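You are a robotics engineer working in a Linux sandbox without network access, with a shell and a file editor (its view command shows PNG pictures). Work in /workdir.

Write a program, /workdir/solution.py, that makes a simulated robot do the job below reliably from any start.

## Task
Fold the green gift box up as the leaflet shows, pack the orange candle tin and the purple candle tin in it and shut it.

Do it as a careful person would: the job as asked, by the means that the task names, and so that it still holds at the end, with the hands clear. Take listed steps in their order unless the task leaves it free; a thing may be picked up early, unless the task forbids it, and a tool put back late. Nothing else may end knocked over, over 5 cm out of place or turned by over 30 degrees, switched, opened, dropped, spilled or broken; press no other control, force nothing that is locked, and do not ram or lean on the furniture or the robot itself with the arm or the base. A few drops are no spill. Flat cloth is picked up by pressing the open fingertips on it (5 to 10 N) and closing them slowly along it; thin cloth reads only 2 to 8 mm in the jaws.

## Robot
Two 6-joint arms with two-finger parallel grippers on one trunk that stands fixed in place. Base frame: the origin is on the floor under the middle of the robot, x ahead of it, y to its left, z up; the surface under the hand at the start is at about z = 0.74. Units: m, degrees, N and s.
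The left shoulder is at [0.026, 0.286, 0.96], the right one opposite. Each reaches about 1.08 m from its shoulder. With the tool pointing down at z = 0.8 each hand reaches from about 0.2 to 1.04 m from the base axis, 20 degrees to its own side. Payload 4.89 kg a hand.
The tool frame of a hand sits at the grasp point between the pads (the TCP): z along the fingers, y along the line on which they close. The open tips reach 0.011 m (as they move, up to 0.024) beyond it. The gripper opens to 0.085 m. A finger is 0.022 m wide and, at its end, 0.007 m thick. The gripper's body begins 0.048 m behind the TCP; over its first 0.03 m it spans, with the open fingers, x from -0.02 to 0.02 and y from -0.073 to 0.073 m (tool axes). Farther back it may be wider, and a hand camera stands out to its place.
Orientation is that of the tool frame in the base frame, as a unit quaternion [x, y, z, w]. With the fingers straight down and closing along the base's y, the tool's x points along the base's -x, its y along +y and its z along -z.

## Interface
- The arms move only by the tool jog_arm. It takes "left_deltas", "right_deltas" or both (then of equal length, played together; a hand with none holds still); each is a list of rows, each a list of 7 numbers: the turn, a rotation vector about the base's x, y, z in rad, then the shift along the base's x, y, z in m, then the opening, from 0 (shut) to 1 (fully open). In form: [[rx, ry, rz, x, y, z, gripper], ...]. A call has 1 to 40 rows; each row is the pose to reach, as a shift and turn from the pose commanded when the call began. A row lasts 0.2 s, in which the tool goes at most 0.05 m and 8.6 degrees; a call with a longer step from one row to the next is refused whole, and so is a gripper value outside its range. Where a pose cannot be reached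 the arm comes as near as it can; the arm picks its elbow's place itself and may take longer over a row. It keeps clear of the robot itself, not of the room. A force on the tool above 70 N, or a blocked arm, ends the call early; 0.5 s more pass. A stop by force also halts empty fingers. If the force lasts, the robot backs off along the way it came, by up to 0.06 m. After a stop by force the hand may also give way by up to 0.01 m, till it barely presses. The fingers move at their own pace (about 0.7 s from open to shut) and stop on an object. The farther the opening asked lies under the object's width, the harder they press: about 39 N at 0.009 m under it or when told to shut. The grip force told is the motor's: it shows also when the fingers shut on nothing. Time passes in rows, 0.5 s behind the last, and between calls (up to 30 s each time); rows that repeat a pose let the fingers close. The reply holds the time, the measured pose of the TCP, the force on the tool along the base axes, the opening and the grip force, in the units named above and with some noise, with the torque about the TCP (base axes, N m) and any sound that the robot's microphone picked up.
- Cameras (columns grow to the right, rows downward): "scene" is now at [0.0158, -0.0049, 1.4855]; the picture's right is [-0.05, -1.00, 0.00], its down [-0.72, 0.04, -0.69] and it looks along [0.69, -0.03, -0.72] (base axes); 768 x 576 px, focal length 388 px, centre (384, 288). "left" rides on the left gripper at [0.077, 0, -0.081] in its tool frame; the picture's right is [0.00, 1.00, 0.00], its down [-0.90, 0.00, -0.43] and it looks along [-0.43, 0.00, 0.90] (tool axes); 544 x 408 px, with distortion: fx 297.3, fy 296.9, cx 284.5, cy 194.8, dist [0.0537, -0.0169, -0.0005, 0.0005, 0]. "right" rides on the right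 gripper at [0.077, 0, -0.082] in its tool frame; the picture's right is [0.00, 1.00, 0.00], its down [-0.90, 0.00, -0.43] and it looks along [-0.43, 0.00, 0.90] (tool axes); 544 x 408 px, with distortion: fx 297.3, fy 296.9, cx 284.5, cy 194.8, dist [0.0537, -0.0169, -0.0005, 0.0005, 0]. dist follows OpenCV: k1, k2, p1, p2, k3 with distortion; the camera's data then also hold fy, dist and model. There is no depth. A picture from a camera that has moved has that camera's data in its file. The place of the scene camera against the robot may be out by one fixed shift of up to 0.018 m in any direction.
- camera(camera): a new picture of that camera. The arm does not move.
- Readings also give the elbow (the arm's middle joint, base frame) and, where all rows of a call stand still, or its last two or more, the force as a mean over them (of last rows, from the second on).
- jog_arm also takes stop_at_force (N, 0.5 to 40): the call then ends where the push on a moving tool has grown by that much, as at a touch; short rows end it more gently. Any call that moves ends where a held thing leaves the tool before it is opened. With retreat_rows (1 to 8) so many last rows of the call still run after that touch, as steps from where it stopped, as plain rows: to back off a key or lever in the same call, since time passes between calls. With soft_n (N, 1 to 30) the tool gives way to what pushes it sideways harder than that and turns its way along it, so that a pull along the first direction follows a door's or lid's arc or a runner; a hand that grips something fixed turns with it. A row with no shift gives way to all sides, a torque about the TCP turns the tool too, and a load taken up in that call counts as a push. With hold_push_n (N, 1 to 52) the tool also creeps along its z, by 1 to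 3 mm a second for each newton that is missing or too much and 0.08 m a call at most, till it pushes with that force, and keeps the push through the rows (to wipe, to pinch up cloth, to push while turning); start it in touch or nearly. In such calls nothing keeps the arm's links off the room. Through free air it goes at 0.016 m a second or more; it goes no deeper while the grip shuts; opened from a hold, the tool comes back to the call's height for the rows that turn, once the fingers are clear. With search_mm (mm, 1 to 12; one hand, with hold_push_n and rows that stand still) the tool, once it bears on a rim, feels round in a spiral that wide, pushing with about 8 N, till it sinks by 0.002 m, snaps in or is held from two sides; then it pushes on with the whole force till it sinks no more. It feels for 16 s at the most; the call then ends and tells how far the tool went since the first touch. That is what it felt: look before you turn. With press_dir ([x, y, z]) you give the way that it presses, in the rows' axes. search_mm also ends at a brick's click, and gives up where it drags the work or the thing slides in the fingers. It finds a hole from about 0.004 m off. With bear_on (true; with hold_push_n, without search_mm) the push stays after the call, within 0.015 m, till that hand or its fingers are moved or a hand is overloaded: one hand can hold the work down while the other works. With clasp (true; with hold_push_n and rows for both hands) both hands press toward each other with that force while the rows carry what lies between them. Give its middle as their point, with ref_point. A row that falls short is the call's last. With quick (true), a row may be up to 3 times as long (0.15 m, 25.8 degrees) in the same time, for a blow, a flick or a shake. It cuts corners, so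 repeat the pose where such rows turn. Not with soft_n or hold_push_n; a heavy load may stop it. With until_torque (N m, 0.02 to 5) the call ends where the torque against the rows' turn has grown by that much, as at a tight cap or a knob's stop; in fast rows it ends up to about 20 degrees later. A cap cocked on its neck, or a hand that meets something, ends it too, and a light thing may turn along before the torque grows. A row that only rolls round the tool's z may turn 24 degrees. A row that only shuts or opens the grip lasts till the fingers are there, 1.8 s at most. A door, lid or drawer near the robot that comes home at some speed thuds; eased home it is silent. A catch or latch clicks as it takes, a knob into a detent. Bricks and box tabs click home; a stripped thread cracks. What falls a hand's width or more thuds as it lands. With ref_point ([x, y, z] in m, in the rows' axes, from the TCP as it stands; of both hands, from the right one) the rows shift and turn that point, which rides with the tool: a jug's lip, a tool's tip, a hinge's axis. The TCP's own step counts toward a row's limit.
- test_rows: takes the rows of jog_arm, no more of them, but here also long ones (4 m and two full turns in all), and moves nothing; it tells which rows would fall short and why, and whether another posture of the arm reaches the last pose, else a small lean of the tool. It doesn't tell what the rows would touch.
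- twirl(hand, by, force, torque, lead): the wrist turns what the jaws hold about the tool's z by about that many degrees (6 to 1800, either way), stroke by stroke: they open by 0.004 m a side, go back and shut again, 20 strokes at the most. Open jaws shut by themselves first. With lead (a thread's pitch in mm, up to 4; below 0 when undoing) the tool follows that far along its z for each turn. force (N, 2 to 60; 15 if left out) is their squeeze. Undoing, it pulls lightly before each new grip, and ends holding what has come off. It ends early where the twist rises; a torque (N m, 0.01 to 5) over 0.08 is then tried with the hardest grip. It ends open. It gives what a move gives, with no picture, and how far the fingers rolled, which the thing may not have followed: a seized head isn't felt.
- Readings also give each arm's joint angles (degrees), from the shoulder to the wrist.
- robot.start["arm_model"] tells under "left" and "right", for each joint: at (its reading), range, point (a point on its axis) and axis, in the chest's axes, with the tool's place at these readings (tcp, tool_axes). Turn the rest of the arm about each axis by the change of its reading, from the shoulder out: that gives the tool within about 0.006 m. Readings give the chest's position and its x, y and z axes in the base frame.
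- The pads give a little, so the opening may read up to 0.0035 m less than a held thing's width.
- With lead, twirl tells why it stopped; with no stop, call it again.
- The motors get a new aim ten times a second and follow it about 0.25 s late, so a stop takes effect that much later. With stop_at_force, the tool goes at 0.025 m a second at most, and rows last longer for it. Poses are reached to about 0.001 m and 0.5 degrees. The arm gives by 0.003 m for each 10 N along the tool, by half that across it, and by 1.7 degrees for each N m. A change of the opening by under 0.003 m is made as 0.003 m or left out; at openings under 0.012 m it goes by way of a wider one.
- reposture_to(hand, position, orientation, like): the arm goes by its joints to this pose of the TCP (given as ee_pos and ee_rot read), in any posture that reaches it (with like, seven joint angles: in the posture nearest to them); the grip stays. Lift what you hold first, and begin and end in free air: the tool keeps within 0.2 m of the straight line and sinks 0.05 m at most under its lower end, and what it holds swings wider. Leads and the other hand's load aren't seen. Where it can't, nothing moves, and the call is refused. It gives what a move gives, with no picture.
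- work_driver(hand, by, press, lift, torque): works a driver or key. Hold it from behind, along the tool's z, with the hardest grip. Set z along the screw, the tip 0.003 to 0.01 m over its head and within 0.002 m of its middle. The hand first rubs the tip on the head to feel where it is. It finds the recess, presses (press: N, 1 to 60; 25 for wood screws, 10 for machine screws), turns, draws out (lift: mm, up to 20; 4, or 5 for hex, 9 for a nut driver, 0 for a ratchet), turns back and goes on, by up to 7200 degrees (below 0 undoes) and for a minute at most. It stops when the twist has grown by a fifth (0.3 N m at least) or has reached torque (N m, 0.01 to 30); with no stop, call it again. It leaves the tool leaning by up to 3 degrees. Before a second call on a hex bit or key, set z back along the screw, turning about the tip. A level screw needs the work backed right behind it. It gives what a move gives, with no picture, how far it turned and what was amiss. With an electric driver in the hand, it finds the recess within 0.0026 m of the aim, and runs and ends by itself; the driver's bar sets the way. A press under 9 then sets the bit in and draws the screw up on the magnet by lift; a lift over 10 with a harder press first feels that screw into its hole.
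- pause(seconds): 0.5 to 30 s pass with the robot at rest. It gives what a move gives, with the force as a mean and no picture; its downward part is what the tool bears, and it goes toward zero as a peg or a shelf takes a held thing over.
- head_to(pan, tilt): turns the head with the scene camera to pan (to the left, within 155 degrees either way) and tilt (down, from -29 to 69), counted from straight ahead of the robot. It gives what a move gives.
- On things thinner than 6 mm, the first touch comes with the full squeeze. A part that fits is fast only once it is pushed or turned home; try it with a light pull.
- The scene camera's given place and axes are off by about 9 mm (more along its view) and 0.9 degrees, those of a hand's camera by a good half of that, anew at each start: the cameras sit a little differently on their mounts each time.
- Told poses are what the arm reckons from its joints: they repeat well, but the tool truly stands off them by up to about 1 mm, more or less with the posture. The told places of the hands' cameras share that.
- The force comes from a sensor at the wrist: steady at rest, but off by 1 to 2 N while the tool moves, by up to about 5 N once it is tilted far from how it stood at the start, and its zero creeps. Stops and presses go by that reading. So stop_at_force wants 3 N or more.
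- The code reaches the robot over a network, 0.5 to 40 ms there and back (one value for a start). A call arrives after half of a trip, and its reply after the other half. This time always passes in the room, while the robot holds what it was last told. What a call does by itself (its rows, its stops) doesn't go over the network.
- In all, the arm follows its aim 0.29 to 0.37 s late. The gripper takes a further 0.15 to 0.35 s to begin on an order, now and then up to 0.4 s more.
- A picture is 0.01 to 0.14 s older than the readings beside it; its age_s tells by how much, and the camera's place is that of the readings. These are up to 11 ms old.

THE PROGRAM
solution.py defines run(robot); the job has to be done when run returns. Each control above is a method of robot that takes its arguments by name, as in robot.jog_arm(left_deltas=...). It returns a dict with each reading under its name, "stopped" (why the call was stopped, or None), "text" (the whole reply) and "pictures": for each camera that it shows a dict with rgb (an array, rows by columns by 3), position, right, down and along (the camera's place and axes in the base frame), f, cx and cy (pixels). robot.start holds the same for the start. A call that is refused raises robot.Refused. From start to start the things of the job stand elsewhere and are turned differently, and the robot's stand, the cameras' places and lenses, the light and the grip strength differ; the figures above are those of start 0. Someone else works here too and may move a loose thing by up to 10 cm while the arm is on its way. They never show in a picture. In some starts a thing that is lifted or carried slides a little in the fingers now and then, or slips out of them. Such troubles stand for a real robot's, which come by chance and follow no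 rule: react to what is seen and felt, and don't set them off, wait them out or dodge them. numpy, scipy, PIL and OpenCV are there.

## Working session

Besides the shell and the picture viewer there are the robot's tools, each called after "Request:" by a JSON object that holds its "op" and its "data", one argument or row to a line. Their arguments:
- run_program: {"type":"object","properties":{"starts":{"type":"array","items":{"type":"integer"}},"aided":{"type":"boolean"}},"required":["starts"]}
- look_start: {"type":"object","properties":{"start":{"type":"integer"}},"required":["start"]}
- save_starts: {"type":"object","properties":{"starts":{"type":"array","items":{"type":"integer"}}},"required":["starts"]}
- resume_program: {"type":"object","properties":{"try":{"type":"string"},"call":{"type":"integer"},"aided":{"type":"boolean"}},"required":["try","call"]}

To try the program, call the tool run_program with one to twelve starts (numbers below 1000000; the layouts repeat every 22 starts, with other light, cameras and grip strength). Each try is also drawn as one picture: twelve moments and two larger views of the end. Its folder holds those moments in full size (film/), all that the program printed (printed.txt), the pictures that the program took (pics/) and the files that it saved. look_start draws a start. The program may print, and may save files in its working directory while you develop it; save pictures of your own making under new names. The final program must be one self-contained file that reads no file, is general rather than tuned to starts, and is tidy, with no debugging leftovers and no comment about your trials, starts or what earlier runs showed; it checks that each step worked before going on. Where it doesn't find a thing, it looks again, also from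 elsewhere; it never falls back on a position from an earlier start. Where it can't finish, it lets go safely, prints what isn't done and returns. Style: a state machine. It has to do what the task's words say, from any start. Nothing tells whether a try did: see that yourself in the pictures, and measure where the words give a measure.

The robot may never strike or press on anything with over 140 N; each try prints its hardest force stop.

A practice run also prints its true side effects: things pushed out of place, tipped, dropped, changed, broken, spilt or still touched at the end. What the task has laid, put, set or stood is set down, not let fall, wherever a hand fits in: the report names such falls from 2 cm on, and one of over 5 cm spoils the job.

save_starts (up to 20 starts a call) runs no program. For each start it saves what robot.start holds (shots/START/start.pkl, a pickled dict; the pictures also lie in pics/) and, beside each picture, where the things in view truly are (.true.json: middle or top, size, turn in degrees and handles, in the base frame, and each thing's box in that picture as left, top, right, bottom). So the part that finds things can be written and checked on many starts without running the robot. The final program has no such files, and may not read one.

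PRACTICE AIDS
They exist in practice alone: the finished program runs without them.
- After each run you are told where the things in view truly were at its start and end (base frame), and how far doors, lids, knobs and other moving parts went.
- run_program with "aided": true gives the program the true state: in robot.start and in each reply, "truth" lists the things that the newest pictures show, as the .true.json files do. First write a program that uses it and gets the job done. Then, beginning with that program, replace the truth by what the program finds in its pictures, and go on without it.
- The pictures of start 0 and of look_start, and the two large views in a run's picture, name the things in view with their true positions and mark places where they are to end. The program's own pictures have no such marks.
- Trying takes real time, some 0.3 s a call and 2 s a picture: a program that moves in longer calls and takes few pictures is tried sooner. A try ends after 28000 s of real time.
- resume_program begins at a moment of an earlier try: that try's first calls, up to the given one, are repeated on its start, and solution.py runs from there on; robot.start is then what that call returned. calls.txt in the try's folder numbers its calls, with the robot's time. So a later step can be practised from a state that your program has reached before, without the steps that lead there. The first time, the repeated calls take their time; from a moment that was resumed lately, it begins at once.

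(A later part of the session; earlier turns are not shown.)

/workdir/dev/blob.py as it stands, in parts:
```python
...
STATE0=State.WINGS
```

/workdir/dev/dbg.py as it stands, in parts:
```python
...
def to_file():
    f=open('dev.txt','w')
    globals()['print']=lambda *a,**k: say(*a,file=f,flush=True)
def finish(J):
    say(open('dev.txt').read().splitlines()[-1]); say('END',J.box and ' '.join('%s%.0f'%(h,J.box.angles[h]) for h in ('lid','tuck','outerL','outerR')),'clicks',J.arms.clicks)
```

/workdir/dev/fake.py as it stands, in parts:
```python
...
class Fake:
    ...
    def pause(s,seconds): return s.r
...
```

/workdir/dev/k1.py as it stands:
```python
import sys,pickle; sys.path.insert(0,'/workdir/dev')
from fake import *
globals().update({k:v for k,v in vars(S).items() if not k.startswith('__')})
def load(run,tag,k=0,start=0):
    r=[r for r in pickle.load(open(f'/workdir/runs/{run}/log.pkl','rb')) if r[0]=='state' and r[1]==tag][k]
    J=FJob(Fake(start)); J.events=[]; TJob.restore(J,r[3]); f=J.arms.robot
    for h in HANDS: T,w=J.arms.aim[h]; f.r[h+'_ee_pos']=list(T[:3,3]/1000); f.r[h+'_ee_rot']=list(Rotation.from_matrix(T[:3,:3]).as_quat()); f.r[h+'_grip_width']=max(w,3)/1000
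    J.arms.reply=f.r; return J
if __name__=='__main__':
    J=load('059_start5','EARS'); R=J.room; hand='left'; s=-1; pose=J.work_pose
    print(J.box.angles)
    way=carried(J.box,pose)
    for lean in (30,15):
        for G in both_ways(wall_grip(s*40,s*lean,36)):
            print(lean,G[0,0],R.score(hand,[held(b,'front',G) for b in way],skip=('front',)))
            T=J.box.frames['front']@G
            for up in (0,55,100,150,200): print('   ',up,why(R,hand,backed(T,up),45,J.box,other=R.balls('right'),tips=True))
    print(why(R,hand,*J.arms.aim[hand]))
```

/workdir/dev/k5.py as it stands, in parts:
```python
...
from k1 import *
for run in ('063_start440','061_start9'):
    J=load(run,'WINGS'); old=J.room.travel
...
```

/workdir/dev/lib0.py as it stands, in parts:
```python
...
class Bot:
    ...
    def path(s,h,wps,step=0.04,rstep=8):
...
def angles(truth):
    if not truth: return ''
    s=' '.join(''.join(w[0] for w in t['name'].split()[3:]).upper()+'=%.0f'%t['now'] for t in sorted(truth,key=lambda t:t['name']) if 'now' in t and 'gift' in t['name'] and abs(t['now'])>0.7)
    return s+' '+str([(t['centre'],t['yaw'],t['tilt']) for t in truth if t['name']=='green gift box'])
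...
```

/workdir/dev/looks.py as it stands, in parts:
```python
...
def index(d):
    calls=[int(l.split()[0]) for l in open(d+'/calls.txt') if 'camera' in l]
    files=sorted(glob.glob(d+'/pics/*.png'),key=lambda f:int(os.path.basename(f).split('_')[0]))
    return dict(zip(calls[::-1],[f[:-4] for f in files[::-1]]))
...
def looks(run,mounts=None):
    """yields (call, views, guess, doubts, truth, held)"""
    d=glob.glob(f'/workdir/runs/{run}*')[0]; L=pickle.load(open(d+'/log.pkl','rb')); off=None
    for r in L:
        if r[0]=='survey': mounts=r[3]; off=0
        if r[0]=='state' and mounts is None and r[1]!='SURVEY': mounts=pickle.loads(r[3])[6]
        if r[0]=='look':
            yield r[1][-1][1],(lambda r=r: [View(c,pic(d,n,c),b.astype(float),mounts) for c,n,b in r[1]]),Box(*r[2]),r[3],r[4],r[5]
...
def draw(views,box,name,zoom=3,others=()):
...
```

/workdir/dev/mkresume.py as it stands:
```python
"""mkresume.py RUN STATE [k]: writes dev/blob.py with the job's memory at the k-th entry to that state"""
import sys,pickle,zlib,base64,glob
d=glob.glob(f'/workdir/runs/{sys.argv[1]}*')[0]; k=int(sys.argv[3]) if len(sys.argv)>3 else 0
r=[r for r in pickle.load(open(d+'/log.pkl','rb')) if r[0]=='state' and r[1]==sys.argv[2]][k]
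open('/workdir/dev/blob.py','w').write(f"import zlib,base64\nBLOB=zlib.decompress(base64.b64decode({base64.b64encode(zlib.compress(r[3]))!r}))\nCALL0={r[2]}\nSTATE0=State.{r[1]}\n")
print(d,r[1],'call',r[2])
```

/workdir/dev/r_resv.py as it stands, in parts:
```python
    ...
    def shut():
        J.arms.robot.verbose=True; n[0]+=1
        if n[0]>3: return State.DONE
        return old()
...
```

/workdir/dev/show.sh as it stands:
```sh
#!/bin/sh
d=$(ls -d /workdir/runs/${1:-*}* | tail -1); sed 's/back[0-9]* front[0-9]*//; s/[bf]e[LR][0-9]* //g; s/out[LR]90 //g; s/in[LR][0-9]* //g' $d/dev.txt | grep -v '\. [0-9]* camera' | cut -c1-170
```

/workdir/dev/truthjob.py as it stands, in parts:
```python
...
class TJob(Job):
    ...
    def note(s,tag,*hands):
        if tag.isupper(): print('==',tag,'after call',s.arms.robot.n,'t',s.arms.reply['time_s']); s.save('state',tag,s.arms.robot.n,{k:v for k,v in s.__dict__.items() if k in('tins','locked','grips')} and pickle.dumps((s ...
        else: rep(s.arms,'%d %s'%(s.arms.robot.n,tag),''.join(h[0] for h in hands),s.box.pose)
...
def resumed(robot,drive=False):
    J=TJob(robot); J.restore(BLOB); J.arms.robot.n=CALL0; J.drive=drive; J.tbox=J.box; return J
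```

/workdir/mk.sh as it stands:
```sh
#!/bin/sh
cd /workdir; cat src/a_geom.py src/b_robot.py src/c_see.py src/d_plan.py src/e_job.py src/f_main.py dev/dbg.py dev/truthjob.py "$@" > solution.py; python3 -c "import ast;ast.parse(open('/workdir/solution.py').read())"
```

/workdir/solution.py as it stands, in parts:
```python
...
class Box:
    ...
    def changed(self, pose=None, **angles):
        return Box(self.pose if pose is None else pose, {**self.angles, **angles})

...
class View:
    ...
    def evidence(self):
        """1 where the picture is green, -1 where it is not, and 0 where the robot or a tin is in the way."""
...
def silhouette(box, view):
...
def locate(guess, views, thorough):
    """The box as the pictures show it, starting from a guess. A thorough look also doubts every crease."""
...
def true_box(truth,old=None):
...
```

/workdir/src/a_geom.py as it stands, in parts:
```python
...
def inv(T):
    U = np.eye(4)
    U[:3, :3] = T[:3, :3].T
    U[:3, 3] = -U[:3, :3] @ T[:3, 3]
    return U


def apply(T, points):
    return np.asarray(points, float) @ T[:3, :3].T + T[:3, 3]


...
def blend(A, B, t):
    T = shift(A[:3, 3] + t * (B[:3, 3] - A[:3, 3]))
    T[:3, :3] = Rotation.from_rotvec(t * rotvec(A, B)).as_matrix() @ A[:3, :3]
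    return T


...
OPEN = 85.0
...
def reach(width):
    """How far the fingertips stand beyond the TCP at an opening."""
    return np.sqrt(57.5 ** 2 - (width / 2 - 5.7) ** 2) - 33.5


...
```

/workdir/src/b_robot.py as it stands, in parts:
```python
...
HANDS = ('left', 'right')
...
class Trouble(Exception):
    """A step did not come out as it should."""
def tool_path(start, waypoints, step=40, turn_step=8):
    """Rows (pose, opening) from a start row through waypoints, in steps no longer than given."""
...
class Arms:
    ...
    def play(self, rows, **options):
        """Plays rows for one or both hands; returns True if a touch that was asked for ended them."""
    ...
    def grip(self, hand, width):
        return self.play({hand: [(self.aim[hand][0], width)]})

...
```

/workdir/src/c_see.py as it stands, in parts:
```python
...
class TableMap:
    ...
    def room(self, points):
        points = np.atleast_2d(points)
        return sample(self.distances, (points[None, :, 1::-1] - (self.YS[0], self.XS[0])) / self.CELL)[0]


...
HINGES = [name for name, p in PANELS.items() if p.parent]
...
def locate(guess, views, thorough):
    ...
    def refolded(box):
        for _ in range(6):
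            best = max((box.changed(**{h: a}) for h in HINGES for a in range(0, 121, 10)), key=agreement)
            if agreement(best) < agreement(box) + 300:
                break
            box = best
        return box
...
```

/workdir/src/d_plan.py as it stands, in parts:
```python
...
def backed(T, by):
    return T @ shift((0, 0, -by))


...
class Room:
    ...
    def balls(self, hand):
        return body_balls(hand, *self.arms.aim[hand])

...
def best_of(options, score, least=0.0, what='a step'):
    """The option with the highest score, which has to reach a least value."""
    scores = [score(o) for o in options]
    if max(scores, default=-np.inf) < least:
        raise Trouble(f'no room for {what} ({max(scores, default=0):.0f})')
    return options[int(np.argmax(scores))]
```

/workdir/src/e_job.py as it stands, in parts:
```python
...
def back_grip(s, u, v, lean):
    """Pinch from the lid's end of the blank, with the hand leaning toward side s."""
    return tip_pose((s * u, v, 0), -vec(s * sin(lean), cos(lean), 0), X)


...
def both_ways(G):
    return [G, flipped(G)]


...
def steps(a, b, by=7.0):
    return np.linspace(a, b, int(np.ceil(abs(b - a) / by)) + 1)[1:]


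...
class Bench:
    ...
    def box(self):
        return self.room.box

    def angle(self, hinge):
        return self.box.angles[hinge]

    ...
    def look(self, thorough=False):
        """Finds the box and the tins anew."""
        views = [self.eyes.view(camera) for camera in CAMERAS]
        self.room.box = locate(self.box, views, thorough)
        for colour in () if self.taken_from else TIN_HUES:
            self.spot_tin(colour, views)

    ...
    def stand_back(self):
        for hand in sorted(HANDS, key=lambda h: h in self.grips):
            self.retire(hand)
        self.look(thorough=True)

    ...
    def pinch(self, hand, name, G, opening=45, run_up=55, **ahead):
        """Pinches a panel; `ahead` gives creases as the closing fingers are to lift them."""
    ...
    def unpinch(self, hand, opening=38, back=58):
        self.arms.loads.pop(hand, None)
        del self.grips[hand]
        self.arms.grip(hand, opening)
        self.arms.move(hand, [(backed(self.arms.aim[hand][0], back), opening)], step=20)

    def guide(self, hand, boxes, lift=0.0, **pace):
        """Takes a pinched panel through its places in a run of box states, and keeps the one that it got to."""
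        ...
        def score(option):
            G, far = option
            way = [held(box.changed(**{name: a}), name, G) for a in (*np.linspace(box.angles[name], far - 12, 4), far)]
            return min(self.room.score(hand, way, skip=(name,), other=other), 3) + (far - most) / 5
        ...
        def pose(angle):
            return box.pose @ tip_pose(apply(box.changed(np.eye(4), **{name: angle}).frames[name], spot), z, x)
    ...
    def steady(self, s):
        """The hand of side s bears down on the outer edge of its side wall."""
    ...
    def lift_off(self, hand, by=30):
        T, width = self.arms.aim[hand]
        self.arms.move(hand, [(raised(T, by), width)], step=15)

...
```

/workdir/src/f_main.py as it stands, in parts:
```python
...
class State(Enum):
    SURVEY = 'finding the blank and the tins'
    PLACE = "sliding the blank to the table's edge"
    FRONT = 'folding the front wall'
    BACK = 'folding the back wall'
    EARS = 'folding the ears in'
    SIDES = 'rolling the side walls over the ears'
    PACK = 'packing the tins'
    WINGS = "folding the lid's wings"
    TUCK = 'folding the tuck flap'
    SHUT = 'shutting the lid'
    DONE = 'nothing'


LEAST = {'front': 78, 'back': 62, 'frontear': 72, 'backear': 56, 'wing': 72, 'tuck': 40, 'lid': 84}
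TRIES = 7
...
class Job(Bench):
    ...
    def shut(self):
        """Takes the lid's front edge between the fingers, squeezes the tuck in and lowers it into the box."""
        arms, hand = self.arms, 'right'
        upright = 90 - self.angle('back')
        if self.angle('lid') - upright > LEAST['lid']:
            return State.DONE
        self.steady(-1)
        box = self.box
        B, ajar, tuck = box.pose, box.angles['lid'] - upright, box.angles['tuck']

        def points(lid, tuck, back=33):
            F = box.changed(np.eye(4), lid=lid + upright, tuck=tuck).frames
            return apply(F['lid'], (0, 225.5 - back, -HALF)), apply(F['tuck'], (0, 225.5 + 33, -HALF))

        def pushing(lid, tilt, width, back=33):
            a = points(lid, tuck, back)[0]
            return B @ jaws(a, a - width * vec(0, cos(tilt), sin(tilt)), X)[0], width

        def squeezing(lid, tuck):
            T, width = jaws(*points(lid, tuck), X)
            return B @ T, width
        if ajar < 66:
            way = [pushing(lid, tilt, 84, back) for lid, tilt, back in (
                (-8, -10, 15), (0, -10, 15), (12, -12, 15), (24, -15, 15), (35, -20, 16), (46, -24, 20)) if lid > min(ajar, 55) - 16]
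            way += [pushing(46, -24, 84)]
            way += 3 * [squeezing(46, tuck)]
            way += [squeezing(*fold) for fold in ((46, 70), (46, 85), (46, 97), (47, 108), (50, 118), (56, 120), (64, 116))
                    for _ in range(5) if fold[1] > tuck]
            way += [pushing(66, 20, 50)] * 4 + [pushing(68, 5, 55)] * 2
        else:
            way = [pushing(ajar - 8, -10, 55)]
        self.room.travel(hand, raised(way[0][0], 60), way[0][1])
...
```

```bash
cd /workdir; grep survey runs/063_start446/dev.txt; python3 dev/mkresume.py 063_start446 SHUT 1; cat > dev/r_ajar.py <<'EOF'
def run(robot):
    to_file(); J=resumed(robot); A=J.arms; A.robot.n=378
    for h in HANDS: A.aim[h]=(A.pose(h),OPEN)
    J.look(True); print({h:round(a) for h,a in J.box.angles.items()}); old=A.move
    def move(hand,waypoints,step=40,turn_step=8,**o):
        if step==6:
            rows=tool_path(A.aim[hand],waypoints,step,turn_step)
            for i in range(0,len(rows),4):
                A.play({hand:rows[i:i+4]}); J.note('r%d'%i,hand)
            return
        return old(hand,waypoints,step,turn_step,**o)
    A.move=move
    J.shut(); finish(J)
EOF
./mk.sh dev/blob.py dev/r_ajar.py
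```

```text
survey found 0.99 (array([ 0.9, -0.3]), '-0.0') {'scene': array([ 6.5,  2.1,  8.5,  0.1, -0. , -0.9]), 'left': array([ 2.6,  0.2,  4.7,  0.1,  0.1, -0.5]), 'right': array([-3.4,  1.6,  8.1, -0.3,  0.2, -0.2])}
/workdir/runs/063_start446 SHUT call 380
```

Request:
{"op": "resume_program", "data": {
  "try": "062_start446",
  "call": 378,
  "aided": true
}}

```text
start 446: the program ran to its end; ended at 819 s after 40 calls; force stops 0; side effects: none; picture: runs/066_start446/film.png
truly, at the start (base frame, m): green gift box middle [0.715, 0.026, 0.741], turned -71.0 degrees; candle tin middle [0.765, 0.252, 0.751], turned 174.0 degrees; green gift box inside top [0.718, 0.027, 0.743], turned -71.0 degrees; candle tin middle [0.813, -0.293, 0.751], turned -166.0 degrees; green gift box right front ear middle [0.668, -0.105, 0.741], turned to -0.0 degrees (shut 90.0, open 0.0); green gift box right inner wall middle [0.777, -0.159, 0.741], turned to 0.0 degrees (shut 90.0, open 0.0); green gift box right wall top middle [0.766, -0.125, 0.741], turned to 0.0 degrees (shut 90.0, open 0.0); green gift box right outer wall middle [0.754, -0.09, 0.741], turned to -0.0 degrees (shut 90.0, open 0.0); green gift box front wall middle [0.632, -0.002, 0.741], turned to 0.0 degrees (shut 90.0, open 0.0); green gift box left inner wall middle [0.652, 0.211, 0.741], turned to 0.0 degrees (shut 90.0, open 0.0); green gift box right back ear middle [0.831, -0.05, 0.741], turned to 0.0 degrees (shut 90.0, open 0.0); green gift box left wall top middle [0.664, 0.176, 0.741], turned to 0.0 degrees (shut 90.0, open 0.0); green gift box left front ear middle [0.598, 0.101, 0.741], turned to -0.0 degrees (shut 90.0, open 0.0); green gift box left outer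 wall middle [0.675, 0.141, 0.741], turned to -0.0 degrees (shut 90.0, open 0.0); green gift box back wall middle [0.798, 0.054, 0.741], turned to -0.0 degrees (shut 90.0, open 0.0); green gift box left back ear middle [0.761, 0.156, 0.741], turned to 0.0 degrees (shut 90.0, open 0.0)
truly, at the end (base frame, m): green gift box middle [0.685, -0.016, 0.741], turned -91.0 degrees; candle tin middle [0.694, 0.033, 0.754], turned 167.0 degrees; green gift box inside top [0.689, -0.016, 0.743], turned -91.0 degrees; candle tin middle [0.669, -0.03, 0.754], turned -143.0 degrees; green gift box right lid wing middle [0.679, -0.093, 0.817], turned to 88.4 degrees (shut 90.0, open 0.0); green gift box right wall top middle [0.683, -0.101, 0.809], turned to 89.2 degrees (shut 90.0, open 0.0); green gift box tuck flap middle [0.622, -0.015, 0.861], turned to 46.1 degrees (shut 90.0, open 0.0); green gift box left lid wing middle [0.682, 0.062, 0.817], turned to 88.4 degrees (shut 90.0, open 0.0); green gift box left wall top middle [0.687, 0.069, 0.808], turned to 93.1 degrees (shut 90.0, open 0.0); green gift box right outer wall middle [0.683, -0.104, 0.775], turned to 89.6 degrees (shut 90.0, open 0.0); green gift box right inner wall middle [0.683, -0.097, 0.776], turned to 90.2 degrees (shut 90.0, open 0.0); green gift box lid middle [0.694, -0.016, 0.838], turned to 54.8 degrees (shut 90.0, open 0.0); green gift box left outer wall middle [0.687, 0.073, 0.775], turned to 89.6 degrees (shut 90.0, open 0.0); dome nut middle [0.675, -0.605, 0.758], turned -90.0 degrees
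truly, parts that move: green gift box right front ear turns from 90 (shut) to 0 (open) degrees: -0 at the start, -22 to 138.9 on the way, 89.5 at the end; green gift box right inner wall turns from 90 (shut) to 0 (open) degrees: 0 at the start, -1.2 to 100 on the way, 90.2 at the end; green gift box right wall top turns from 90 (shut) to 0 (open) degrees: 0 at the start, -1.1 to 96.2 on the way, 89.2 at the end; green gift box right outer wall turns from 90 (shut) to 0 (open) degrees: -0 at the start, -0.9 to 90.2 on the way, 89.6 at the end; green gift box front wall turns from 90 (shut) to 0 (open) degrees: 0 at the start, 0 to 146 on the way, 90.7 at the end; green gift box left inner wall turns from 90 (shut) to 0 (open) degrees: 0 at the start, -1.1 to 107.9 on the way, 86.2 at the end; green gift box right back ear turns from 90 (shut) to 0 (open) degrees: 0 at the start, -0.7 to 147.2 on the way, 89.5 at the end; green gift box left wall top turns from 90 (shut) to 0 (open) degrees: 0 at the start, -0.9 to 99.4 on the way, 93.1 at the end
418 look err [ 0.6 -0.1] -0.2 tuck-22 innerL+4 | inL86 wingL88 outL90 topL93 lid55 inR90 wingR88 outR90 topR89 tuck46 @685,-16,741 y-91 t0
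END lid58 tuck24 outerL91 outerR90 clicks 0
```

```bash
cd /workdir; dev/show.sh
```

```text
381 look err [ 1.7 -0.6] -0.3 | wingL88 topL93 lid54 wingR88 topR89 tuck46 @682,-14,741 y-91 t0
{'base': 0, 'front': 89, 'back': 93, 'lid': 52, 'tuck': 48, 'frontearR': 90, 'backearR': 88, 'wingR': 90, 'outerR': 90, 'topR': 91, 'innerR': 90, 'frontearL': 90, 'backea
385 look err [ 0.6 -0.6] 0.3 innerL+4 |  wingL88 topL93 lid54 wingR88 topR89 tuck46 @682,-14,741 y-91 t0
387 steady l[-94 -19  66] F[-1 -3 16] w41 |  wingL88 topL93 lid54 wingR88 topR89 tuck46 @684,-15,741 y-92 t0 
390 r0 r[ -1 -35 134] F[2 0 2] w77 |  wingL88 topL93 lid54 wingR88 topR89 tuck46 @684,-15,741 y-92 t0 
391 r4 r[ -1 -28 131] F[1 0 1] w62 |  wingL88 topL93 lid54 wingR88 topR89 tuck46 @684,-15,741 y-92 t0 
392 r8 r[  0 -26 124] F[1 0 1] w57 |  wingL88 topL93 lid54 wingR88 topR89 tuck46 @684,-15,741 y-92 t0 
393 r12 r[  0 -26 124] F[1 0 1] w57 |  wingL88 topL93 lid54 wingR88 topR89 tuck46 @684,-15,741 y-92 t0 
394 r16 r[  0 -24 120] F[0 0 0] w50 |  wingL88 topL93 lid55 wingR88 topR89 tuck52 @684,-15,741 y-92 t0 
395 r20 r[  0 -22 118] F[ 0 -3  1] w46 |  wingL88 topL93 lid58 wingR88 topR89 tuck64 @684,-15,741 y-92 t0 
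396 r24 r[  0 -22 118] F[ 0 -2  1] w46 |  wingL88 topL93 lid58 wingR88 topR89 tuck64 @684,-15,741 y-92 t0 
397 r28 r[  0 -21 115] F[-1 -4  1] w41 |  wingL88 topL93 lid61 wingR88 topR89 tuck77 @684,-15,741 y-92 t0 
398 r32 r[  0 -21 110] F[-2 -6  1] w36 |  wingL88 topL93 lid65 wingR88 topR89 tuck90 @684,-15,741 y-92 t0 
399 r36 r[  0 -21 110] F[-1 -6  1] w36 |  wingL88 topL93 lid65 wingR88 topR89 tuck90 @684,-15,741 y-92 t0 
400 r40 r[  0 -25 102] F[-1 -6  1] w36 |  wingL89 topL93 lid71 wingR89 topR89 tuck88 @685,-15,741 y-91 t0 
401 r44 r[  0 -29  97] F[-1 -7  1] w36 |  wingL89 topL93 lid75 wingR89 topR89 tuck84 @685,-15,741 y-91 t0 
402 r48 r[  0 -30  94] F[-1 -6  0] w36 |  wingL89 topL93 lid77 wingR89 topR89 tuck81 @685,-15,741 y-91 t0 
403 r52 r[ -1 -36  91] F[-1 -1 -2] w50 |  wingL89 topL93 lid74 wingR89 topR89 tuck61 @685,-15,741 y-91 t0 
404 r56 r[  0 -38  91] F[-1 -1 -2] w50 |  wingL89 topL93 lid72 wingR89 topR89 tuck61 @685,-15,741 y-91 t0 
405 r60 r[  0 -42  94] F[ 0 -1  0] w55 |  wingL89 topL93 lid67 wingR89 topR89 tuck57 @685,-15,741 y-91 t0 
406 r64 r[ -1 -45  89] F[0 0 2] w55 |  wingL89 topL93 lid76 wingR89 topR89 tuck57 @685,-15,741 y-91 t0 
407 r68 r[ -1 -46  84] F[1 0 3] w55 |  wingL89 topL93 lid84 wingR89 topR89 tuck57 @685,-15,741 y-91 t0 
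407 down r[ -1 -46  84] F[1 0 3] w55 |  wingL89 topL93 lid84 wingR89 topR89 tuck57 @685,-15,741 y-91 t0 
408 home r[  0 -45  80] F[1 0 5] w55 |  wingL89 topL93 lid86 wingR89 topR89 tuck46 @685,-15,741 y-91 t0 stopped in row 5 (righ
   !! 411 812.1 stopped in row 2 (left hand): the held thing left the tool; the commanded pose is now the measured one
418 look err [ 0.6 -0.1] -0.2 tuck-22 innerL+4 | wingL88 topL93 lid55 wingR88 topR89 tuck46 @685,-16,741 y-91 t0
```

```bash
cd /workdir; cat dev/looks.py dev/l2.py dev/l3.py
```

```text
import sys,pickle,json,glob,os,time; sys.path.insert(0,'/workdir')
from solution import *
from PIL import Image
@lru_cache(None)
def index(d):
    calls=[int(l.split()[0]) for l in open(d+'/calls.txt') if 'camera' in l]
    files=sorted(glob.glob(d+'/pics/*.png'),key=lambda f:int(os.path.basename(f).split('_')[0]))
    return dict(zip(calls[::-1],[f[:-4] for f in files[::-1]]))
def pic(d,call,cam):
    f=index(d)[call]; assert f.endswith(cam); p=json.load(open(f+'.json')); p['rgb']=np.array(Image.open(f+'.png').convert('RGB')); return p
def looks(run,mounts=None):
    """yields (call, views, guess, doubts, truth, held)"""
    d=glob.glob(f'/workdir/runs/{run}*')[0]; L=pickle.load(open(d+'/log.pkl','rb')); off=None
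    for r in L:
        if r[0]=='survey': mounts=r[3]; off=0
        if r[0]=='state' and mounts is None and r[1]!='SURVEY': mounts=pickle.loads(r[3])[6]
        if r[0]=='look':
            yield r[1][-1][1],(lambda r=r: [View(c,pic(d,n,c),b.astype(float),mounts) for c,n,b in r[1]]),Box(*r[2]),r[3],r[4],r[5]
def truths(run):
    """true boxes, with unseen creases filled from the printed notes"""
    import re
    d=glob.glob(f'/workdir/runs/{run}*')[0]; out={}
    for call,vs,guess,doubts,tr,held in looks(run):
        yield call,vs,guess,doubts,(true_box(tr,guess) if tr else None),held
def draw(views,box,name,zoom=3,others=()):
    tiles=[]
    for v in views:
        px=v.project(card_points(box)); c=(px.min(0)+px.max(0))/2; h=int(max(np.ptp(px,axis=0).max()/2+15,60)); z=500/(2*h)
        M=np.array([[z,0,250-z*c[0]],[0,z,250-z*c[1]]]); im=cv2.warpAffine(np.clip(v.rgb*1.3,0,255).astype(np.uint8),M,(500,500),flags=cv2.INTER_CUBIC)
        for b,col in ((box,(255,0,0)),*[(o,(255,255,0)) for o in others]):
            _,p,_=contour(b,v)
            for q in v.project(p): cv2.circle(im,tuple(int(x) for x in M@[*q,1]),1,col,-1)
        tiles.append(im)
    Image.fromarray(np.hstack(tiles)).save(name)
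from looks import *
run=sys.argv[1]; want=[int(a) for a in sys.argv[2:]]; rows=[]
for call,vs,guess,doubts,tb,held in truths(run):
    if call in want:
        views=vs(); b=locate(guess,views,doubts) if 'locate' in globals() else fit_box(guess,views,dict.fromkeys(HINGES,4),vec(10,10,.3,.2,.2,5))[0]
        draw(views,b,'/tmp/a.png'); a=np.array(Image.open('/tmp/a.png'))
        for v in views: v.evidence; v.rgb=np.where(v.evidence[...,None]>0,[0,150,0],np.where(v.evidence[...,None]<0,[190,190,190],[60,60,120])).astype(np.float32)
        draw(views,b,'/tmp/a.png'); rows.append(np.hstack([a,cv2.resize(np.array(Image.open('/tmp/a.png')).reshape(500,3,500,3).transpose(1,0,2,3).reshape(1500,500,3),(166,500))]))
Image.fromarray(np.vstack(rows)).save('/workdir/pics/l2.png')
from looks import *
rng=np.random.default_rng(0)
mode=sys.argv[1]
for run in sys.argv[2:]:
  print(run)
  for call,vs,guess,doubts,tb,held in truths(run):
    views=vs(); t=time.time()
    clean=min(np.linalg.norm(v.pose[:3,3]-guess.pose[:3,3]) for v in views)>420 and not held
    if mode=='move':
        if held: continue
        a=rng.uniform(0,360); guess=guess.changed(shift(rng.uniform(25,100)*vec(cos(a),sin(a),0))@guess.pose@turn(Z,rng.uniform(-25,25)))
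    if mode=='fold':
        if not clean: continue
        hs=[h for h in tb.seen if tb.angles[h]>20 and not (h[:3] in('top','inn') or 'ear' in h and tb.angles['outer'+h[-1]]>60)] or ['front']; h=hs[rng.integers(len(hs))]
        guess=guess.changed(**{h:0 if tb.angles[h]>20 else 85}); print('  ',h,end=' ')
    try: b=locate(guess,views,clean)
    except Trouble as e: print(call,e); continue
    print(call,'clean' if clean else '',b.pose[:2,3]-tb.pose[:2,3],'%.1f'%wrap(yaw_of(b.pose)-yaw_of(tb.pose)),*['%s%+.0f'%(h,b.angles[h]-tb.angles[h]) for h in tb.seen if abs(b.angles[h]-tb.angles[h])>3.5],*['(%s%+.0f)'%(h,b.angles[h]-tb.angles[h]) for h in HINGES if h not in tb.seen and abs(b.angles[h]-tb.angles[h])>12],'%.1fs'%(time.time()-t))
```

```bash
cd /workdir/dev; cat > l4.py <<'EOF'
from looks import *
import solution as S
M=pickle.loads(S.BLOB)[6]
for call,vs,guess,doubts,tr,held in looks('066_start446',M):
    if not doubts: continue
    views=vs(); tb=true_box(tr,guess); old=S.fit_box
    def fb(box,*a,**k):
        r=old(box,*a,**k); print('   fit',*['%s %.0f->%.0f'%(h,box.angles[h],r[0].angles[h]) for h in('back','lid','tuck')],'%.2f'%r[1]); return r
    S.fit_box=fb; b=locate(guess,views,True); S.fit_box=old
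    ag=lambda box:sum(v.evidence[silhouette(box,v)>0].sum()*(np.linalg.norm(v.pose[:3,3]-guess.pose[:3,3])/v.focal[0])**2 for v in views)
    print(call,ag(b),ag(tb),[(t,int(ag(b.changed(tuck=t)))) for t in range(0,100,10)])
    draw(views,b,'/tmp/a.png',others=[tb])
EOF
python3 l4.py
```

```text
   fit back 93->92 lid 88->90 tuck 88->86 0.85
   fit back 92->93 lid 50->52 tuck 50->48 0.92
381 63522.30924527893 60975.59157874907 [(0, 58336), (10, 59339), (20, 60749), (30, 62093), (40, 63201), (50, 63339), (60, 62699), (70, 61722), (80, 60557), (90, 59438)]
   fit back 92->92 lid 87->87 tuck 90->87 0.83
   fit back 92->92 lid 60->58 tuck 20->24 0.83
418 63574.29027189076 63901.77715516354 [(0, 60595), (10, 61926), (20, 63379), (30, 63684), (40, 63416), (50, 62701), (60, 62288), (70, 62050), (80, 61320), (90, 60228)]
```

View /tmp/a.png

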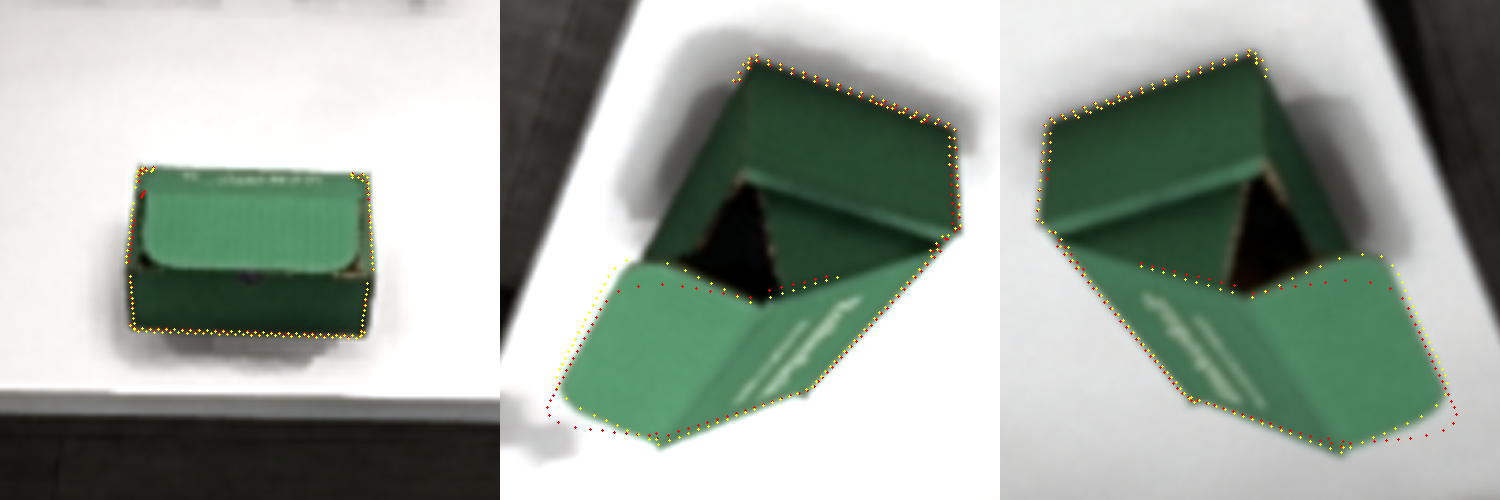

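```bash
cd /workdir; python3 - <<'EOF'
p='/workdir/src/c_see.py'; s=open(p).read()
s=s.replace('''        for _ in range(6):
            best = max((box.changed(**{h: a}) for h in HINGES for a in range(0, 121, 10)), key=agreement)
''','''        changes = [{h: a} for h in HINGES for a in range(0, 121, 10)]
        changes += [{'lid': a, 'tuck': b} for a in range(10, 90, 5) for b in range(30, 101, 10)]
        for _ in range(6):
            best = max((box.changed(**change) for change in changes), key=agreement)
''')
open(p,'w').write(s)
p='/workdir/src/f_main.py'; s=open(p).read()
s=s.replace('''    SHUT = 'shutting the lid'
''','''    SHUT = 'shutting the lid'
''')
s=s.replace('''        if self.angle('lid') - upright > LEAST['lid']:
            return State.DONE
        self.steady(-1)
        box = self.box
''','''        if self.angle('lid') - upright > LEAST['lid'] and self.angle('tuck') > 70:
            return State.DONE
        self.steady(-1)
        if self.angle('lid') > 25 and self.angle('lid') + self.angle('tuck') < 150:
            self.reopen()
            return State.TUCK
        box = self.box
''')
s=s.replace('''        if ajar < 66:
''','''        if ajar < 46:
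''').replace("if lid > min(ajar, 55) - 16]","if lid > ajar - 16]")
s+='''
    def reopen(self):
        """The tuck can only be squeezed in against the lid's spring, so a lid that stayed ajar is bent open again."""
        hand, box = 'right', self.box
        way = [box.changed(lid=a) for a in steps(box.angles['lid'], -35)]
        G = best_of([G for lean in (0, 20, 40) for G in both_ways(back_grip(1, 20, 256, lean))], lambda G: self.room.score(
            hand, [held(b, 'tuck', G) for b in [box] + way], skip=('tuck',), other=self.room.balls('left')), -5, 'opening the lid')
        self.pinch(hand, 'tuck', G, 60, 60)
        self.guide(hand, way)
        self.arms.pause(12)
        self.note('reopened', hand)
        self.guide(hand, [box.changed(lid=a) for a in steps(-35, 0)])
        self.unpinch(hand)
        self.lift_off('left')
        self.stand_back()
'''
open(p,'w').write(s)
EOF
cat > dev/r_ajar.py <<'EOF'
def run(robot):
    to_file(); J=resumed(robot); A=J.arms; A.robot.n=378
    for h in HANDS: A.aim[h]=(A.pose(h),OPEN)
    J.look(True); old=J.shut; n=[0]
    def shut():
        J.arms.robot.verbose=n[0]>0; n[0]+=1
        if n[0]>3: return State.DONE
        return old()
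    J.shut=shut; J.run(State.SHUT); A.pause(30); A.pause(30); J.look(); finish(J)
EOF
./mk.sh dev/blob.py dev/r_ajar.py; cd dev; python3 l4.py; cat > k6.py <<'EOF'
import sys; sys.path.insert(0,'/workdir/dev')
from k1 import *
for run in ('063_start446','061_start9'):
  for lid,tuck in ((54,46),(35,57),(65,40)):
    J=load(run,'SHUT',1); J.room.box=J.box.changed(lid=lid,tuck=tuck)
    def bo(options,score,least=0,what=''):
        print(what,[round(score(o)) for o in options]); return best_of(options,score,least,what)
    S.best_of=bo
    print(J.shut(),J.arms.robot.worst)
EOF
python3 k6.py
```

```text
   fit back 93->92 lid 88->90 tuck 88->86 0.85
   fit back 92->92 lid 55->54 tuck 40->45 0.92
381 63644.816783294686 60975.59157874907 [(0, 58617), (10, 59681), (20, 61102), (30, 62462), (40, 63474), (50, 63185), (60, 62572), (70, 61564), (80, 60551), (90, 59408)]
   fit back 92->92 lid 87->87 tuck 90->87 0.83
   fit back 92->92 lid 55->54 tuck 40->45 0.91
418 64863.49785850964 63901.77715516354 [(0, 59982), (10, 61005), (20, 62364), (30, 63783), (40, 64690), (50, 64493), (60, 63788), (70, 62915), (80, 61771), (90, 60713)]
opening the lid [0, 0, -5, -5, -6, -6]
State.TUCK (-6, 'right', 'reopen/pinch/approach/travel', [44, 74, 96, 279, 133, -103], 71)
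opening the lid [13, 13, 6, 6, 4, 4]
State.TUCK (7, 'right', 'reopen/pinch/approach/travel', [42, 65, 104, 266, 133, -95], 86)
opening the lid [-6, -6, -11, -11, -12, -12]Traceback (most recent call last):
  File "/workdir/dev/k6.py", line 9, in <module>
    print(J.shut(),J.arms.robot.worst)
          ~~~~~~^^
  File "/workdir/solution.py", line 1699, in shut
    self.reopen()
    ~~~~~~~~~~~^^
  File "/workdir/solution.py", line 1743, in reopen
    G = best_of([G for lean in (0, 20, 40) for G in both_ways(back_grip(1, 20, 256, lean))], lambda G: self.room.score(
        hand, [held(b, 'tuck', G) for b in [box] + way], skip=('tuck',), other=self.room.balls('left')), -5, 'opening the lid')
  File "/workdir/dev/k6.py", line 7, in bo
    print(what,[round(score(o)) for o in options]); return best_of(options,score,least,what)
                                                           ~~~~~~~^^^^^^^^^^^^^^^^^^^^^^^^^^
  File "/workdir/solution.py", line 913, in best_of
    raise Trouble(f'no room for {what} ({max(scores, default=0):.0f})')
sol.Trouble: no room for opening the lid (-6)
```

```bash
cd /workdir/dev; cat > k7.py <<'EOF'
import sys; sys.path.insert(0,'/workdir/dev')
from k1 import *
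for run in ('063_start446','061_start9'):
  for lid,tuck in ((54,46),(35,57),(65,40),(56,60)):
    J=load(run,'SHUT',1); J.room.box=J.box.changed(lid=lid,tuck=tuck); J.steady(-1); box=J.box
    way=[box.changed(lid=a) for a in steps(lid,-35)]
    out=[]
    for lean in (-40,-20,0,60,75,90,105,120,135):
        u=20 if lean<45 else 52
        out.append((lean,*[round(J.room.score('right',[(backed(held(box,'tuck',G)[0],60),box)]+[held(b,'tuck',G) for b in [box]+way],skip=('tuck',),other=J.room.balls('left'))) for G in both_ways(back_grip(1,u,254,lean))]))
    print(lid,tuck,out)
EOF
python3 k7.py
```

```text
54 46 [(-40, -100, -100), (-20, -2, -10), (0, -6, -6), (60, -13, -13), (75, -45, -45), (90, -16, -16), (105, -4, -4), (120, -36, -36), (135, -71, -71)]
35 57 [(-40, -100, -100), (-20, 2, -20), (0, 8, 8), (60, 1, 1), (75, -21, -21), (90, -16, -16), (105, -2, -2), (120, -45, -45), (135, -87, -87)]
65 40 [(-40, -100, -100), (-20, -11, -11), (0, -12, -12), (60, -20, -20), (75, -57, -57), (90, -16, -16), (105, -3, -3), (120, -29, -29), (135, -60, -60)]
56 60 [(-40, -100, -100), (-20, -26, -26), (0, -19, -19), (60, -27, -27), (75, -70, -70), (90, -16, -16), (105, -2, -2), (120, -46, -46), (135, -90, -90)]
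54 46 [(-40, -100, -100), (-20, 2, -10), (0, -2, -2), (60, -8, -8), (75, -10, -10), (90, -17, -17), (105, -27, -27), (120, -58, -58), (135, -92, -92)]
35 57 [(-40, -100, -100), (-20, 3, -20), (0, 11, 11), (60, 4, 4), (75, -10, -10), (90, -17, -17), (105, -27, -27), (120, -67, -67), (135, -109, -109)]
65 40 [(-40, -100, -100), (-20, -7, -7), (0, -8, -8), (60, -15, -15), (75, -18, -18), (90, -17, -17), (105, -27, -27), (120, -51, -51), (135, -82, -82)]
56 60 [(-40, -100, -100), (-20, -15, -22), (0, -16, -16), (60, -22, -22), (75, -53, -53), (90, -17, -17), (105, -26, -26), (120, -69, -69), (135, -113, -113)]
```

```bash
cd /workdir; python3 - <<'EOF'
p='/workdir/src/f_main.py'; s=open(p).read()
a=s.index("        hand, box = 'right', self.box\n        way = [box.changed(lid=a)"); b=s.index("        self.arms.pause(12)\n        self.note('reopened'")
s=s[:a]+'''        hand, lid = 'right', self.angle('lid')
        lifted = min(self.angle('tuck'), 76 - lid)
        way = [self.box.changed(lid=a, tuck=b) for a, b in np.linspace((lid, lifted), (-35, 60), 14)]
        G = best_of(both_ways(back_grip(1, 15, 256, 0)), lambda G: self.room.score(
            hand, [held(b, 'tuck', G) for b in way], skip=('tuck',), other=self.room.balls('left')), -5, 'opening the lid')
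        self.pinch(hand, 'tuck', G, OPEN, 50, tuck=lifted)
        self.guide(hand, way)
'''+s[b:]
s=s.replace("self.guide(hand, [box.changed(lid=a) for a in steps(-35, 0)])","self.guide(hand, [self.box.changed(lid=a) for a in steps(-35, 0)])")
s=s.replace("'tuck': 40,","'tuck': 48,")
open(p,'w').write(s)
EOF
./mk.sh dev/blob.py dev/r_ajar.py; cd dev; sed -i 's/(65,40))/(65,40),(56,60))/' k6.py; python3 k6.py
```

```text
opening the lid [32, 30]
State.TUCK (20, 'right', 'reopen/pinch/approach/travel', [13, 10, 138, 202, 88, -82], 91)
opening the lid [34, 28]
State.TUCK (22, 'right', 'reopen/pinch/approach/travel', [13, 9, 136, 198, 87, -82], 104)
opening the lid [30, 30]
State.TUCK (19, 'right', 'reopen/pinch/approach/travel', [13, 12, 139, 204, 88, -82], 86)
opening the lid [32, 30]
State.TUCK (19, 'right', 'reopen/pinch/approach/travel', [13, 11, 139, 202, 88, -82], 90)
opening the lid [33, 30]
State.TUCK (22, 'right', 'reopen/pinch/approach/travel', [13, 12, 136, 202, 89, -80], 109)
opening the lid [34, 28]
State.TUCK (25, 'right', 'reopen/pinch/approach/travel', [13, 11, 133, 198, 88, -81], 121)
opening the lid [32, 30]
State.TUCK (21, 'right', 'reopen/pinch/approach/travel', [14, 14, 137, 204, 89, -80], 104)
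opening the lid [33, 30]
State.TUCK (22, 'right', 'reopen/pinch/approach/travel', [13, 12, 136, 202, 89, -80], 108)
```

Request:
{"op": "resume_program", "data": {
  "try": "062_start446",
  "call": 378,
  "aided": true
}}

```text
start 446: the program ran to its end; ended at 923 s after 57 calls; force stops 0; side effects: none; picture: runs/067_start446/film.png
truly, at the start (base frame, m): green gift box middle [0.715, 0.026, 0.741], turned -71.0 degrees; candle tin middle [0.765, 0.252, 0.751], turned 174.0 degrees; green gift box inside top [0.718, 0.027, 0.743], turned -71.0 degrees; candle tin middle [0.813, -0.293, 0.751], turned -166.0 degrees; green gift box right front ear middle [0.668, -0.105, 0.741], turned to -0.0 degrees (shut 90.0, open 0.0); green gift box right inner wall middle [0.777, -0.159, 0.741], turned to 0.0 degrees (shut 90.0, open 0.0); green gift box right wall top middle [0.766, -0.125, 0.741], turned to 0.0 degrees (shut 90.0, open 0.0); green gift box right outer wall middle [0.754, -0.09, 0.741], turned to -0.0 degrees (shut 90.0, open 0.0); green gift box front wall middle [0.632, -0.002, 0.741], turned to 0.0 degrees (shut 90.0, open 0.0); green gift box left inner wall middle [0.652, 0.211, 0.741], turned to 0.0 degrees (shut 90.0, open 0.0); green gift box right back ear middle [0.831, -0.05, 0.741], turned to 0.0 degrees (shut 90.0, open 0.0); green gift box left wall top middle [0.664, 0.176, 0.741], turned to 0.0 degrees (shut 90.0, open 0.0); green gift box left front ear middle [0.598, 0.101, 0.741], turned to -0.0 degrees (shut 90.0, open 0.0); green gift box left outer wall middle [0.675, 0.141, 0.741], turned to -0.0 degrees (shut 90.0, open 0.0); green gift box back wall middle [0.798, 0.054, 0.741], turned to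 -0.0 degrees (shut 90.0, open 0.0); green gift box left back ear middle [0.761, 0.156, 0.741], turned to 0.0 degrees (shut 90.0, open 0.0)
truly, at the end (base frame, m): green gift box right wall top middle [0.643, -0.106, 0.809], turned to 89.1 degrees (shut 90.0, open 0.0); green gift box right outer wall middle [0.642, -0.109, 0.775], turned to 89.6 degrees (shut 90.0, open 0.0); green gift box right lid wing middle [0.646, -0.098, 0.781], turned to 89.1 degrees (shut 90.0, open 0.0); green gift box right inner wall middle [0.644, -0.102, 0.776], turned to 90.3 degrees (shut 90.0, open 0.0); green gift box left wall top middle [0.685, 0.06, 0.808], turned to 94.8 degrees (shut 90.0, open 0.0); green gift box lid middle [0.664, -0.023, 0.806], turned to 91.3 degrees (shut 90.0, open 0.0); green gift box left outer wall middle [0.685, 0.063, 0.775], turned to 89.6 degrees (shut 90.0, open 0.0); green gift box left lid wing middle [0.684, 0.052, 0.782], turned to 88.2 degrees (shut 90.0, open 0.0); green gift box left inner wall middle [0.684, 0.056, 0.775], turned to 85.4 degrees (shut 90.0, open 0.0); dome nut middle [0.675, -0.605, 0.758], turned -90.0 degrees
truly, parts that move: green gift box right front ear turns from 90 (shut) to 0 (open) degrees: -0 at the start, -0 to 89.5 on the way, 89.5 at the end; green gift box right inner wall turns from 90 (shut) to 0 (open) degrees: 0 at the start, 0 to 90.3 on the way, 90.3 at the end; green gift box right wall top turns from 90 (shut) to 0 (open) degrees: 0 at the start, 0 to 89.2 on the way, 89.1 at the end; green gift box right outer wall turns from 90 (shut) to 0 (open) degrees: -0 at the start, -0 to 89.6 on the way, 89.6 at the end; green gift box front wall turns from 90 (shut) to 0 (open) degrees: 0 at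 the start, 0 to 90.5 on the way, 89.2 at the end; green gift box left inner wall turns from 90 (shut) to 0 (open) degrees: 0 at the start, 0 to 86.2 on the way, 85.4 at the end; green gift box right back ear turns from 90 (shut) to 0 (open) degrees: 0 at the start, 0 to 0 on the way, 0 at the end; green gift box left wall top turns from 90 (shut) to 0 (open) degrees: 0 at the start, 0 to 94.9 on the way, 94.8 at the end
435 look err [0.2 0. ] -0.0 topL-4 innerL+5 | inL85 wingL88 outL90 topL95 lid91 inR90 wingR89 outR90 topR89 
END lid89 tuck87 outerL90 outerR88 clicks 0
```

```bash
cd /workdir; dev/show.sh
```

```text
381 look err [ 1.2 -0.8] -0.3 | wingL88 topL93 lid54 wingR88 topR89 tuck46 @682,-14,741 y-91 t0
== SHUT after call 381 t 750.7
385 look err [ 0.6 -0.5] 0.2 innerL+4 |  wingL88 topL93 lid54 wingR88 topR89 tuck46 @682,-14,741 y-91 t0
387 steady l[-94 -20  66] F[-1 -4 17] w38 |  wingL89 topL93 lid54 wingR88 topR89 tuck46 @682,-14,741 y-91 t0 
391 look err [0.8 0.1] 0.3 innerL+4 |  wingL89 topL93 lid54 wingR88 topR89 tuck46 @682,-14,741 y-91 t0
393 pinch r[ 15 -67 134] F[-3 -3 -5] w3 |  wingL89 topL93 lid57 wingR88 topR89 tuck25 @682,-14,741 y-91 t0 
395 reopened r[ 15  94 186] F[-3  2  4] w3 |  wingL85 topL93 lid-36 wingR86 topR89 tuck64 @682,-14,741 y-91 t0 
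   !! 399 790.2 stopped in row 2 (left hand): the held thing left the tool; the commanded pose is now the measured one
406 look err [ 2.3 -0.2] -0.4 wingR+4 wingL+4 tuck+5 innerL+4 | wingL85 topL93 lid-2 wingR86 topR89 tuck55 @682,-15,741 y-91 t0
   tin orange [704.4  32.9] [-48.6  18.9]
   tin purple [669.8 -35.7] [ 20.8 -14. ]
== TUCK after call 406 t 797.8
== SHUT after call 406 t 797.8
     . 407 jog_arm l[666  86 854][ 0  0 -1]  wingL85 topL93 lid-2 wingR86 topR89 tuck55 @682,-15,741 y-91 t0
410 look err [ 2.  -0.3] 0.4 wingL+4 innerL+4 wingR+4 |  wingL85 topL93 lid-2 wingR86 topR89 tuck55 @682,-15,741 y-91 t0
     . 411 jog_arm l[666  87 831][-1  0 -1]  wingL85 topL93 lid-2 wingR86 topR89 tuck55 @682,-15,741 y-91 t0
     . 412 jog_arm l[666  87 829][-7  0 21]  wingL85 topL93 lid-2 wingR86 topR89 tuck55 @682,-15,741 y-91 t0
412 steady l[-94 -20  66] F[ 0 -5 16] w40 |  wingL85 topL93 lid-2 wingR86 topR89 tuck55 @682,-15,741 y-91 t0 
   !! 413 808.7 stopped in row 10 (left hand): the held thing left the tool; the commanded pose is now the measured one
     . 413 jog_arm r[707 -15 976][0 0 1]  wingL85 topL93 lid-2 wingR86 topR89 tuck55 @684,-15,741 y-92 t0
     . 414 jog_arm r[709 -15 975][-1 -1  0]  wingL85 topL93 lid-2 wingR86 topR89 tuck55 @684,-15,741 y-92 t0
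     . 415 jog_arm r[709 -15 975][0 0 0]  wingL85 topL93 lid-2 wingR86 topR89 tuck55 @684,-15,741 y-92 t0
     . 416 jog_arm r[709 -15 915][0 0 0]  wingL85 topL93 lid-2 wingR86 topR89 tuck55 @684,-15,741 y-92 t0
   !! 417 815.3 stopped in row 14 (left hand): the held thing left the tool; the commanded pose is now the measured one
     . 417 jog_arm r[649 -16 904][ 0 -1  2]  wingL85 topL95 lid26 wingR86 topR89 tuck55 @663,-23,741 y-104 t0
     . 418 jog_arm r[644 -14 898][ 0 -2  2]  wingL87 topL95 lid34 wingR88 topR89 tuck55 @663,-23,742 y-104 t0
     . 419 jog_arm r[656 -14 870][-3  2  2]  wingL88 topL95 lid43 wingR88 topR89 tuck141 @664,-23,741 y-104 t0
     . 420 jog_arm r[645 -14 842][0 1 5]  wingL88 topL95 lid84 wingR89 topR89 tuck95 @664,-23,741 y-104 t0
420 down r[ -1 -45  82] F[-1  0  5] w54 |  wingL88 topL95 lid84 wingR89 topR89 tuck95 @664,-23,741 y-104 t0 
     . 421 jog_arm r[646 -14 834][-1 -2  4]  wingL88 topL95 lid91 wingR89 topR89 tuck88 @664,-23,741 y-104 t0
421 home r[  0 -45  74] F[ 2 -1  4] w54 |  wingL88 topL95 lid91 wingR89 topR89 tuck88 @664,-23,741 y-104 t0 stopped in row 6 (righ
     . 422 pause  wingL88 topL95 lid91 wingR89 topR89 tuck88 @664,-23,741 y-104 t0
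     . 423 jog_arm r[645 -14 864][ 0 -1  1]  wingL88 topL95 lid91 wingR89 topR89 tuck88 @664,-23,741 y-104 t0
     . 424 jog_arm l[666  86 848][-1  0 -2]  wingL88 topL95 lid91 wingR89 topR89 tuck88 @664,-23,741 y-104 t0
     . 425 jog_arm l[ 564  332 1088][ 0  0 -1]  wingL88 topL95 lid91 wingR89 topR89 tuck88 @664,-23,741 y-104 t0
     . 426 jog_arm l[ 564  334 1098][-1  0 -3]  wingL88 topL95 lid91 wingR89 topR89 tuck88 @664,-23,741 y-104 t0
     . 427 jog_arm r[ 566 -335 1094][ 0  1 -2] wingL88 topL95 lid91 wingR89 topR89 @664,-23,741 y-104 t0
430 look err [ 2.2 -0.4] -0.3 topL-4 innerL+5 | wingL88 topL95 lid91 wingR89 topR89 @664,-23,741 y-104 t0
== SHUT after call 430 t 859.8
The box is folded, packed and shut.
     . 431 pause wingL88 topL95 lid91 wingR89 topR89 
     . 432 pause wingL88 topL95 lid91 wingR89 topR89 
435 look err [0.2 0. ] -0.0 topL-4 innerL+5 | wingL88 topL95 lid91 wingR89 topR89 
```

```bash
cd /workdir; python3 dev/mkresume.py 063_start440 PACK; cat > dev/r_drop.py <<'EOF'
def run(robot):
    to_file(); J=resumed(robot); A=J.arms; old=J.approach; drops=list(DROPS)
    def approach(hand,aim,width):
        if J.taken_from and drops:
            u=drops.pop(0)
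            if u is not None:
                T0,T1=A.aim[hand][0],aim(J.box)
                T=min((blend(T0,T1,t) for t in np.linspace(0,1,200)),key=lambda T:abs(abs(apply(inv(J.box.pose),T[:3,3]+T[:3,2]*reach(55))[0])-u))
                A.move(hand,[(T,width)]); A.loads.clear(); A.grip(hand,62); A.grip(hand,49); A.pause(1); J.note('dropped',hand)
                print([(t['centre'],t.get('tilt')) for t in A.reply['truth'] if t['name']=='candle tin'])
                raise Trouble('dropped')
        return old(hand,aim,width)
    J.approach=approach; J.fold_wings=lambda: State.DONE
    J.run(STATE0); J.look(); finish(J)
EOF
echo 'DROPS=[180,None,98]' > /tmp/d.py; ./mk.sh dev/blob.py /tmp/d.py dev/r_drop.py; grep -m1 "== PACK" runs/063_start440/dev.txt
```

```text
/workdir/runs/063_start440 PACK call 250
== PACK after call 250 t 504.7
```

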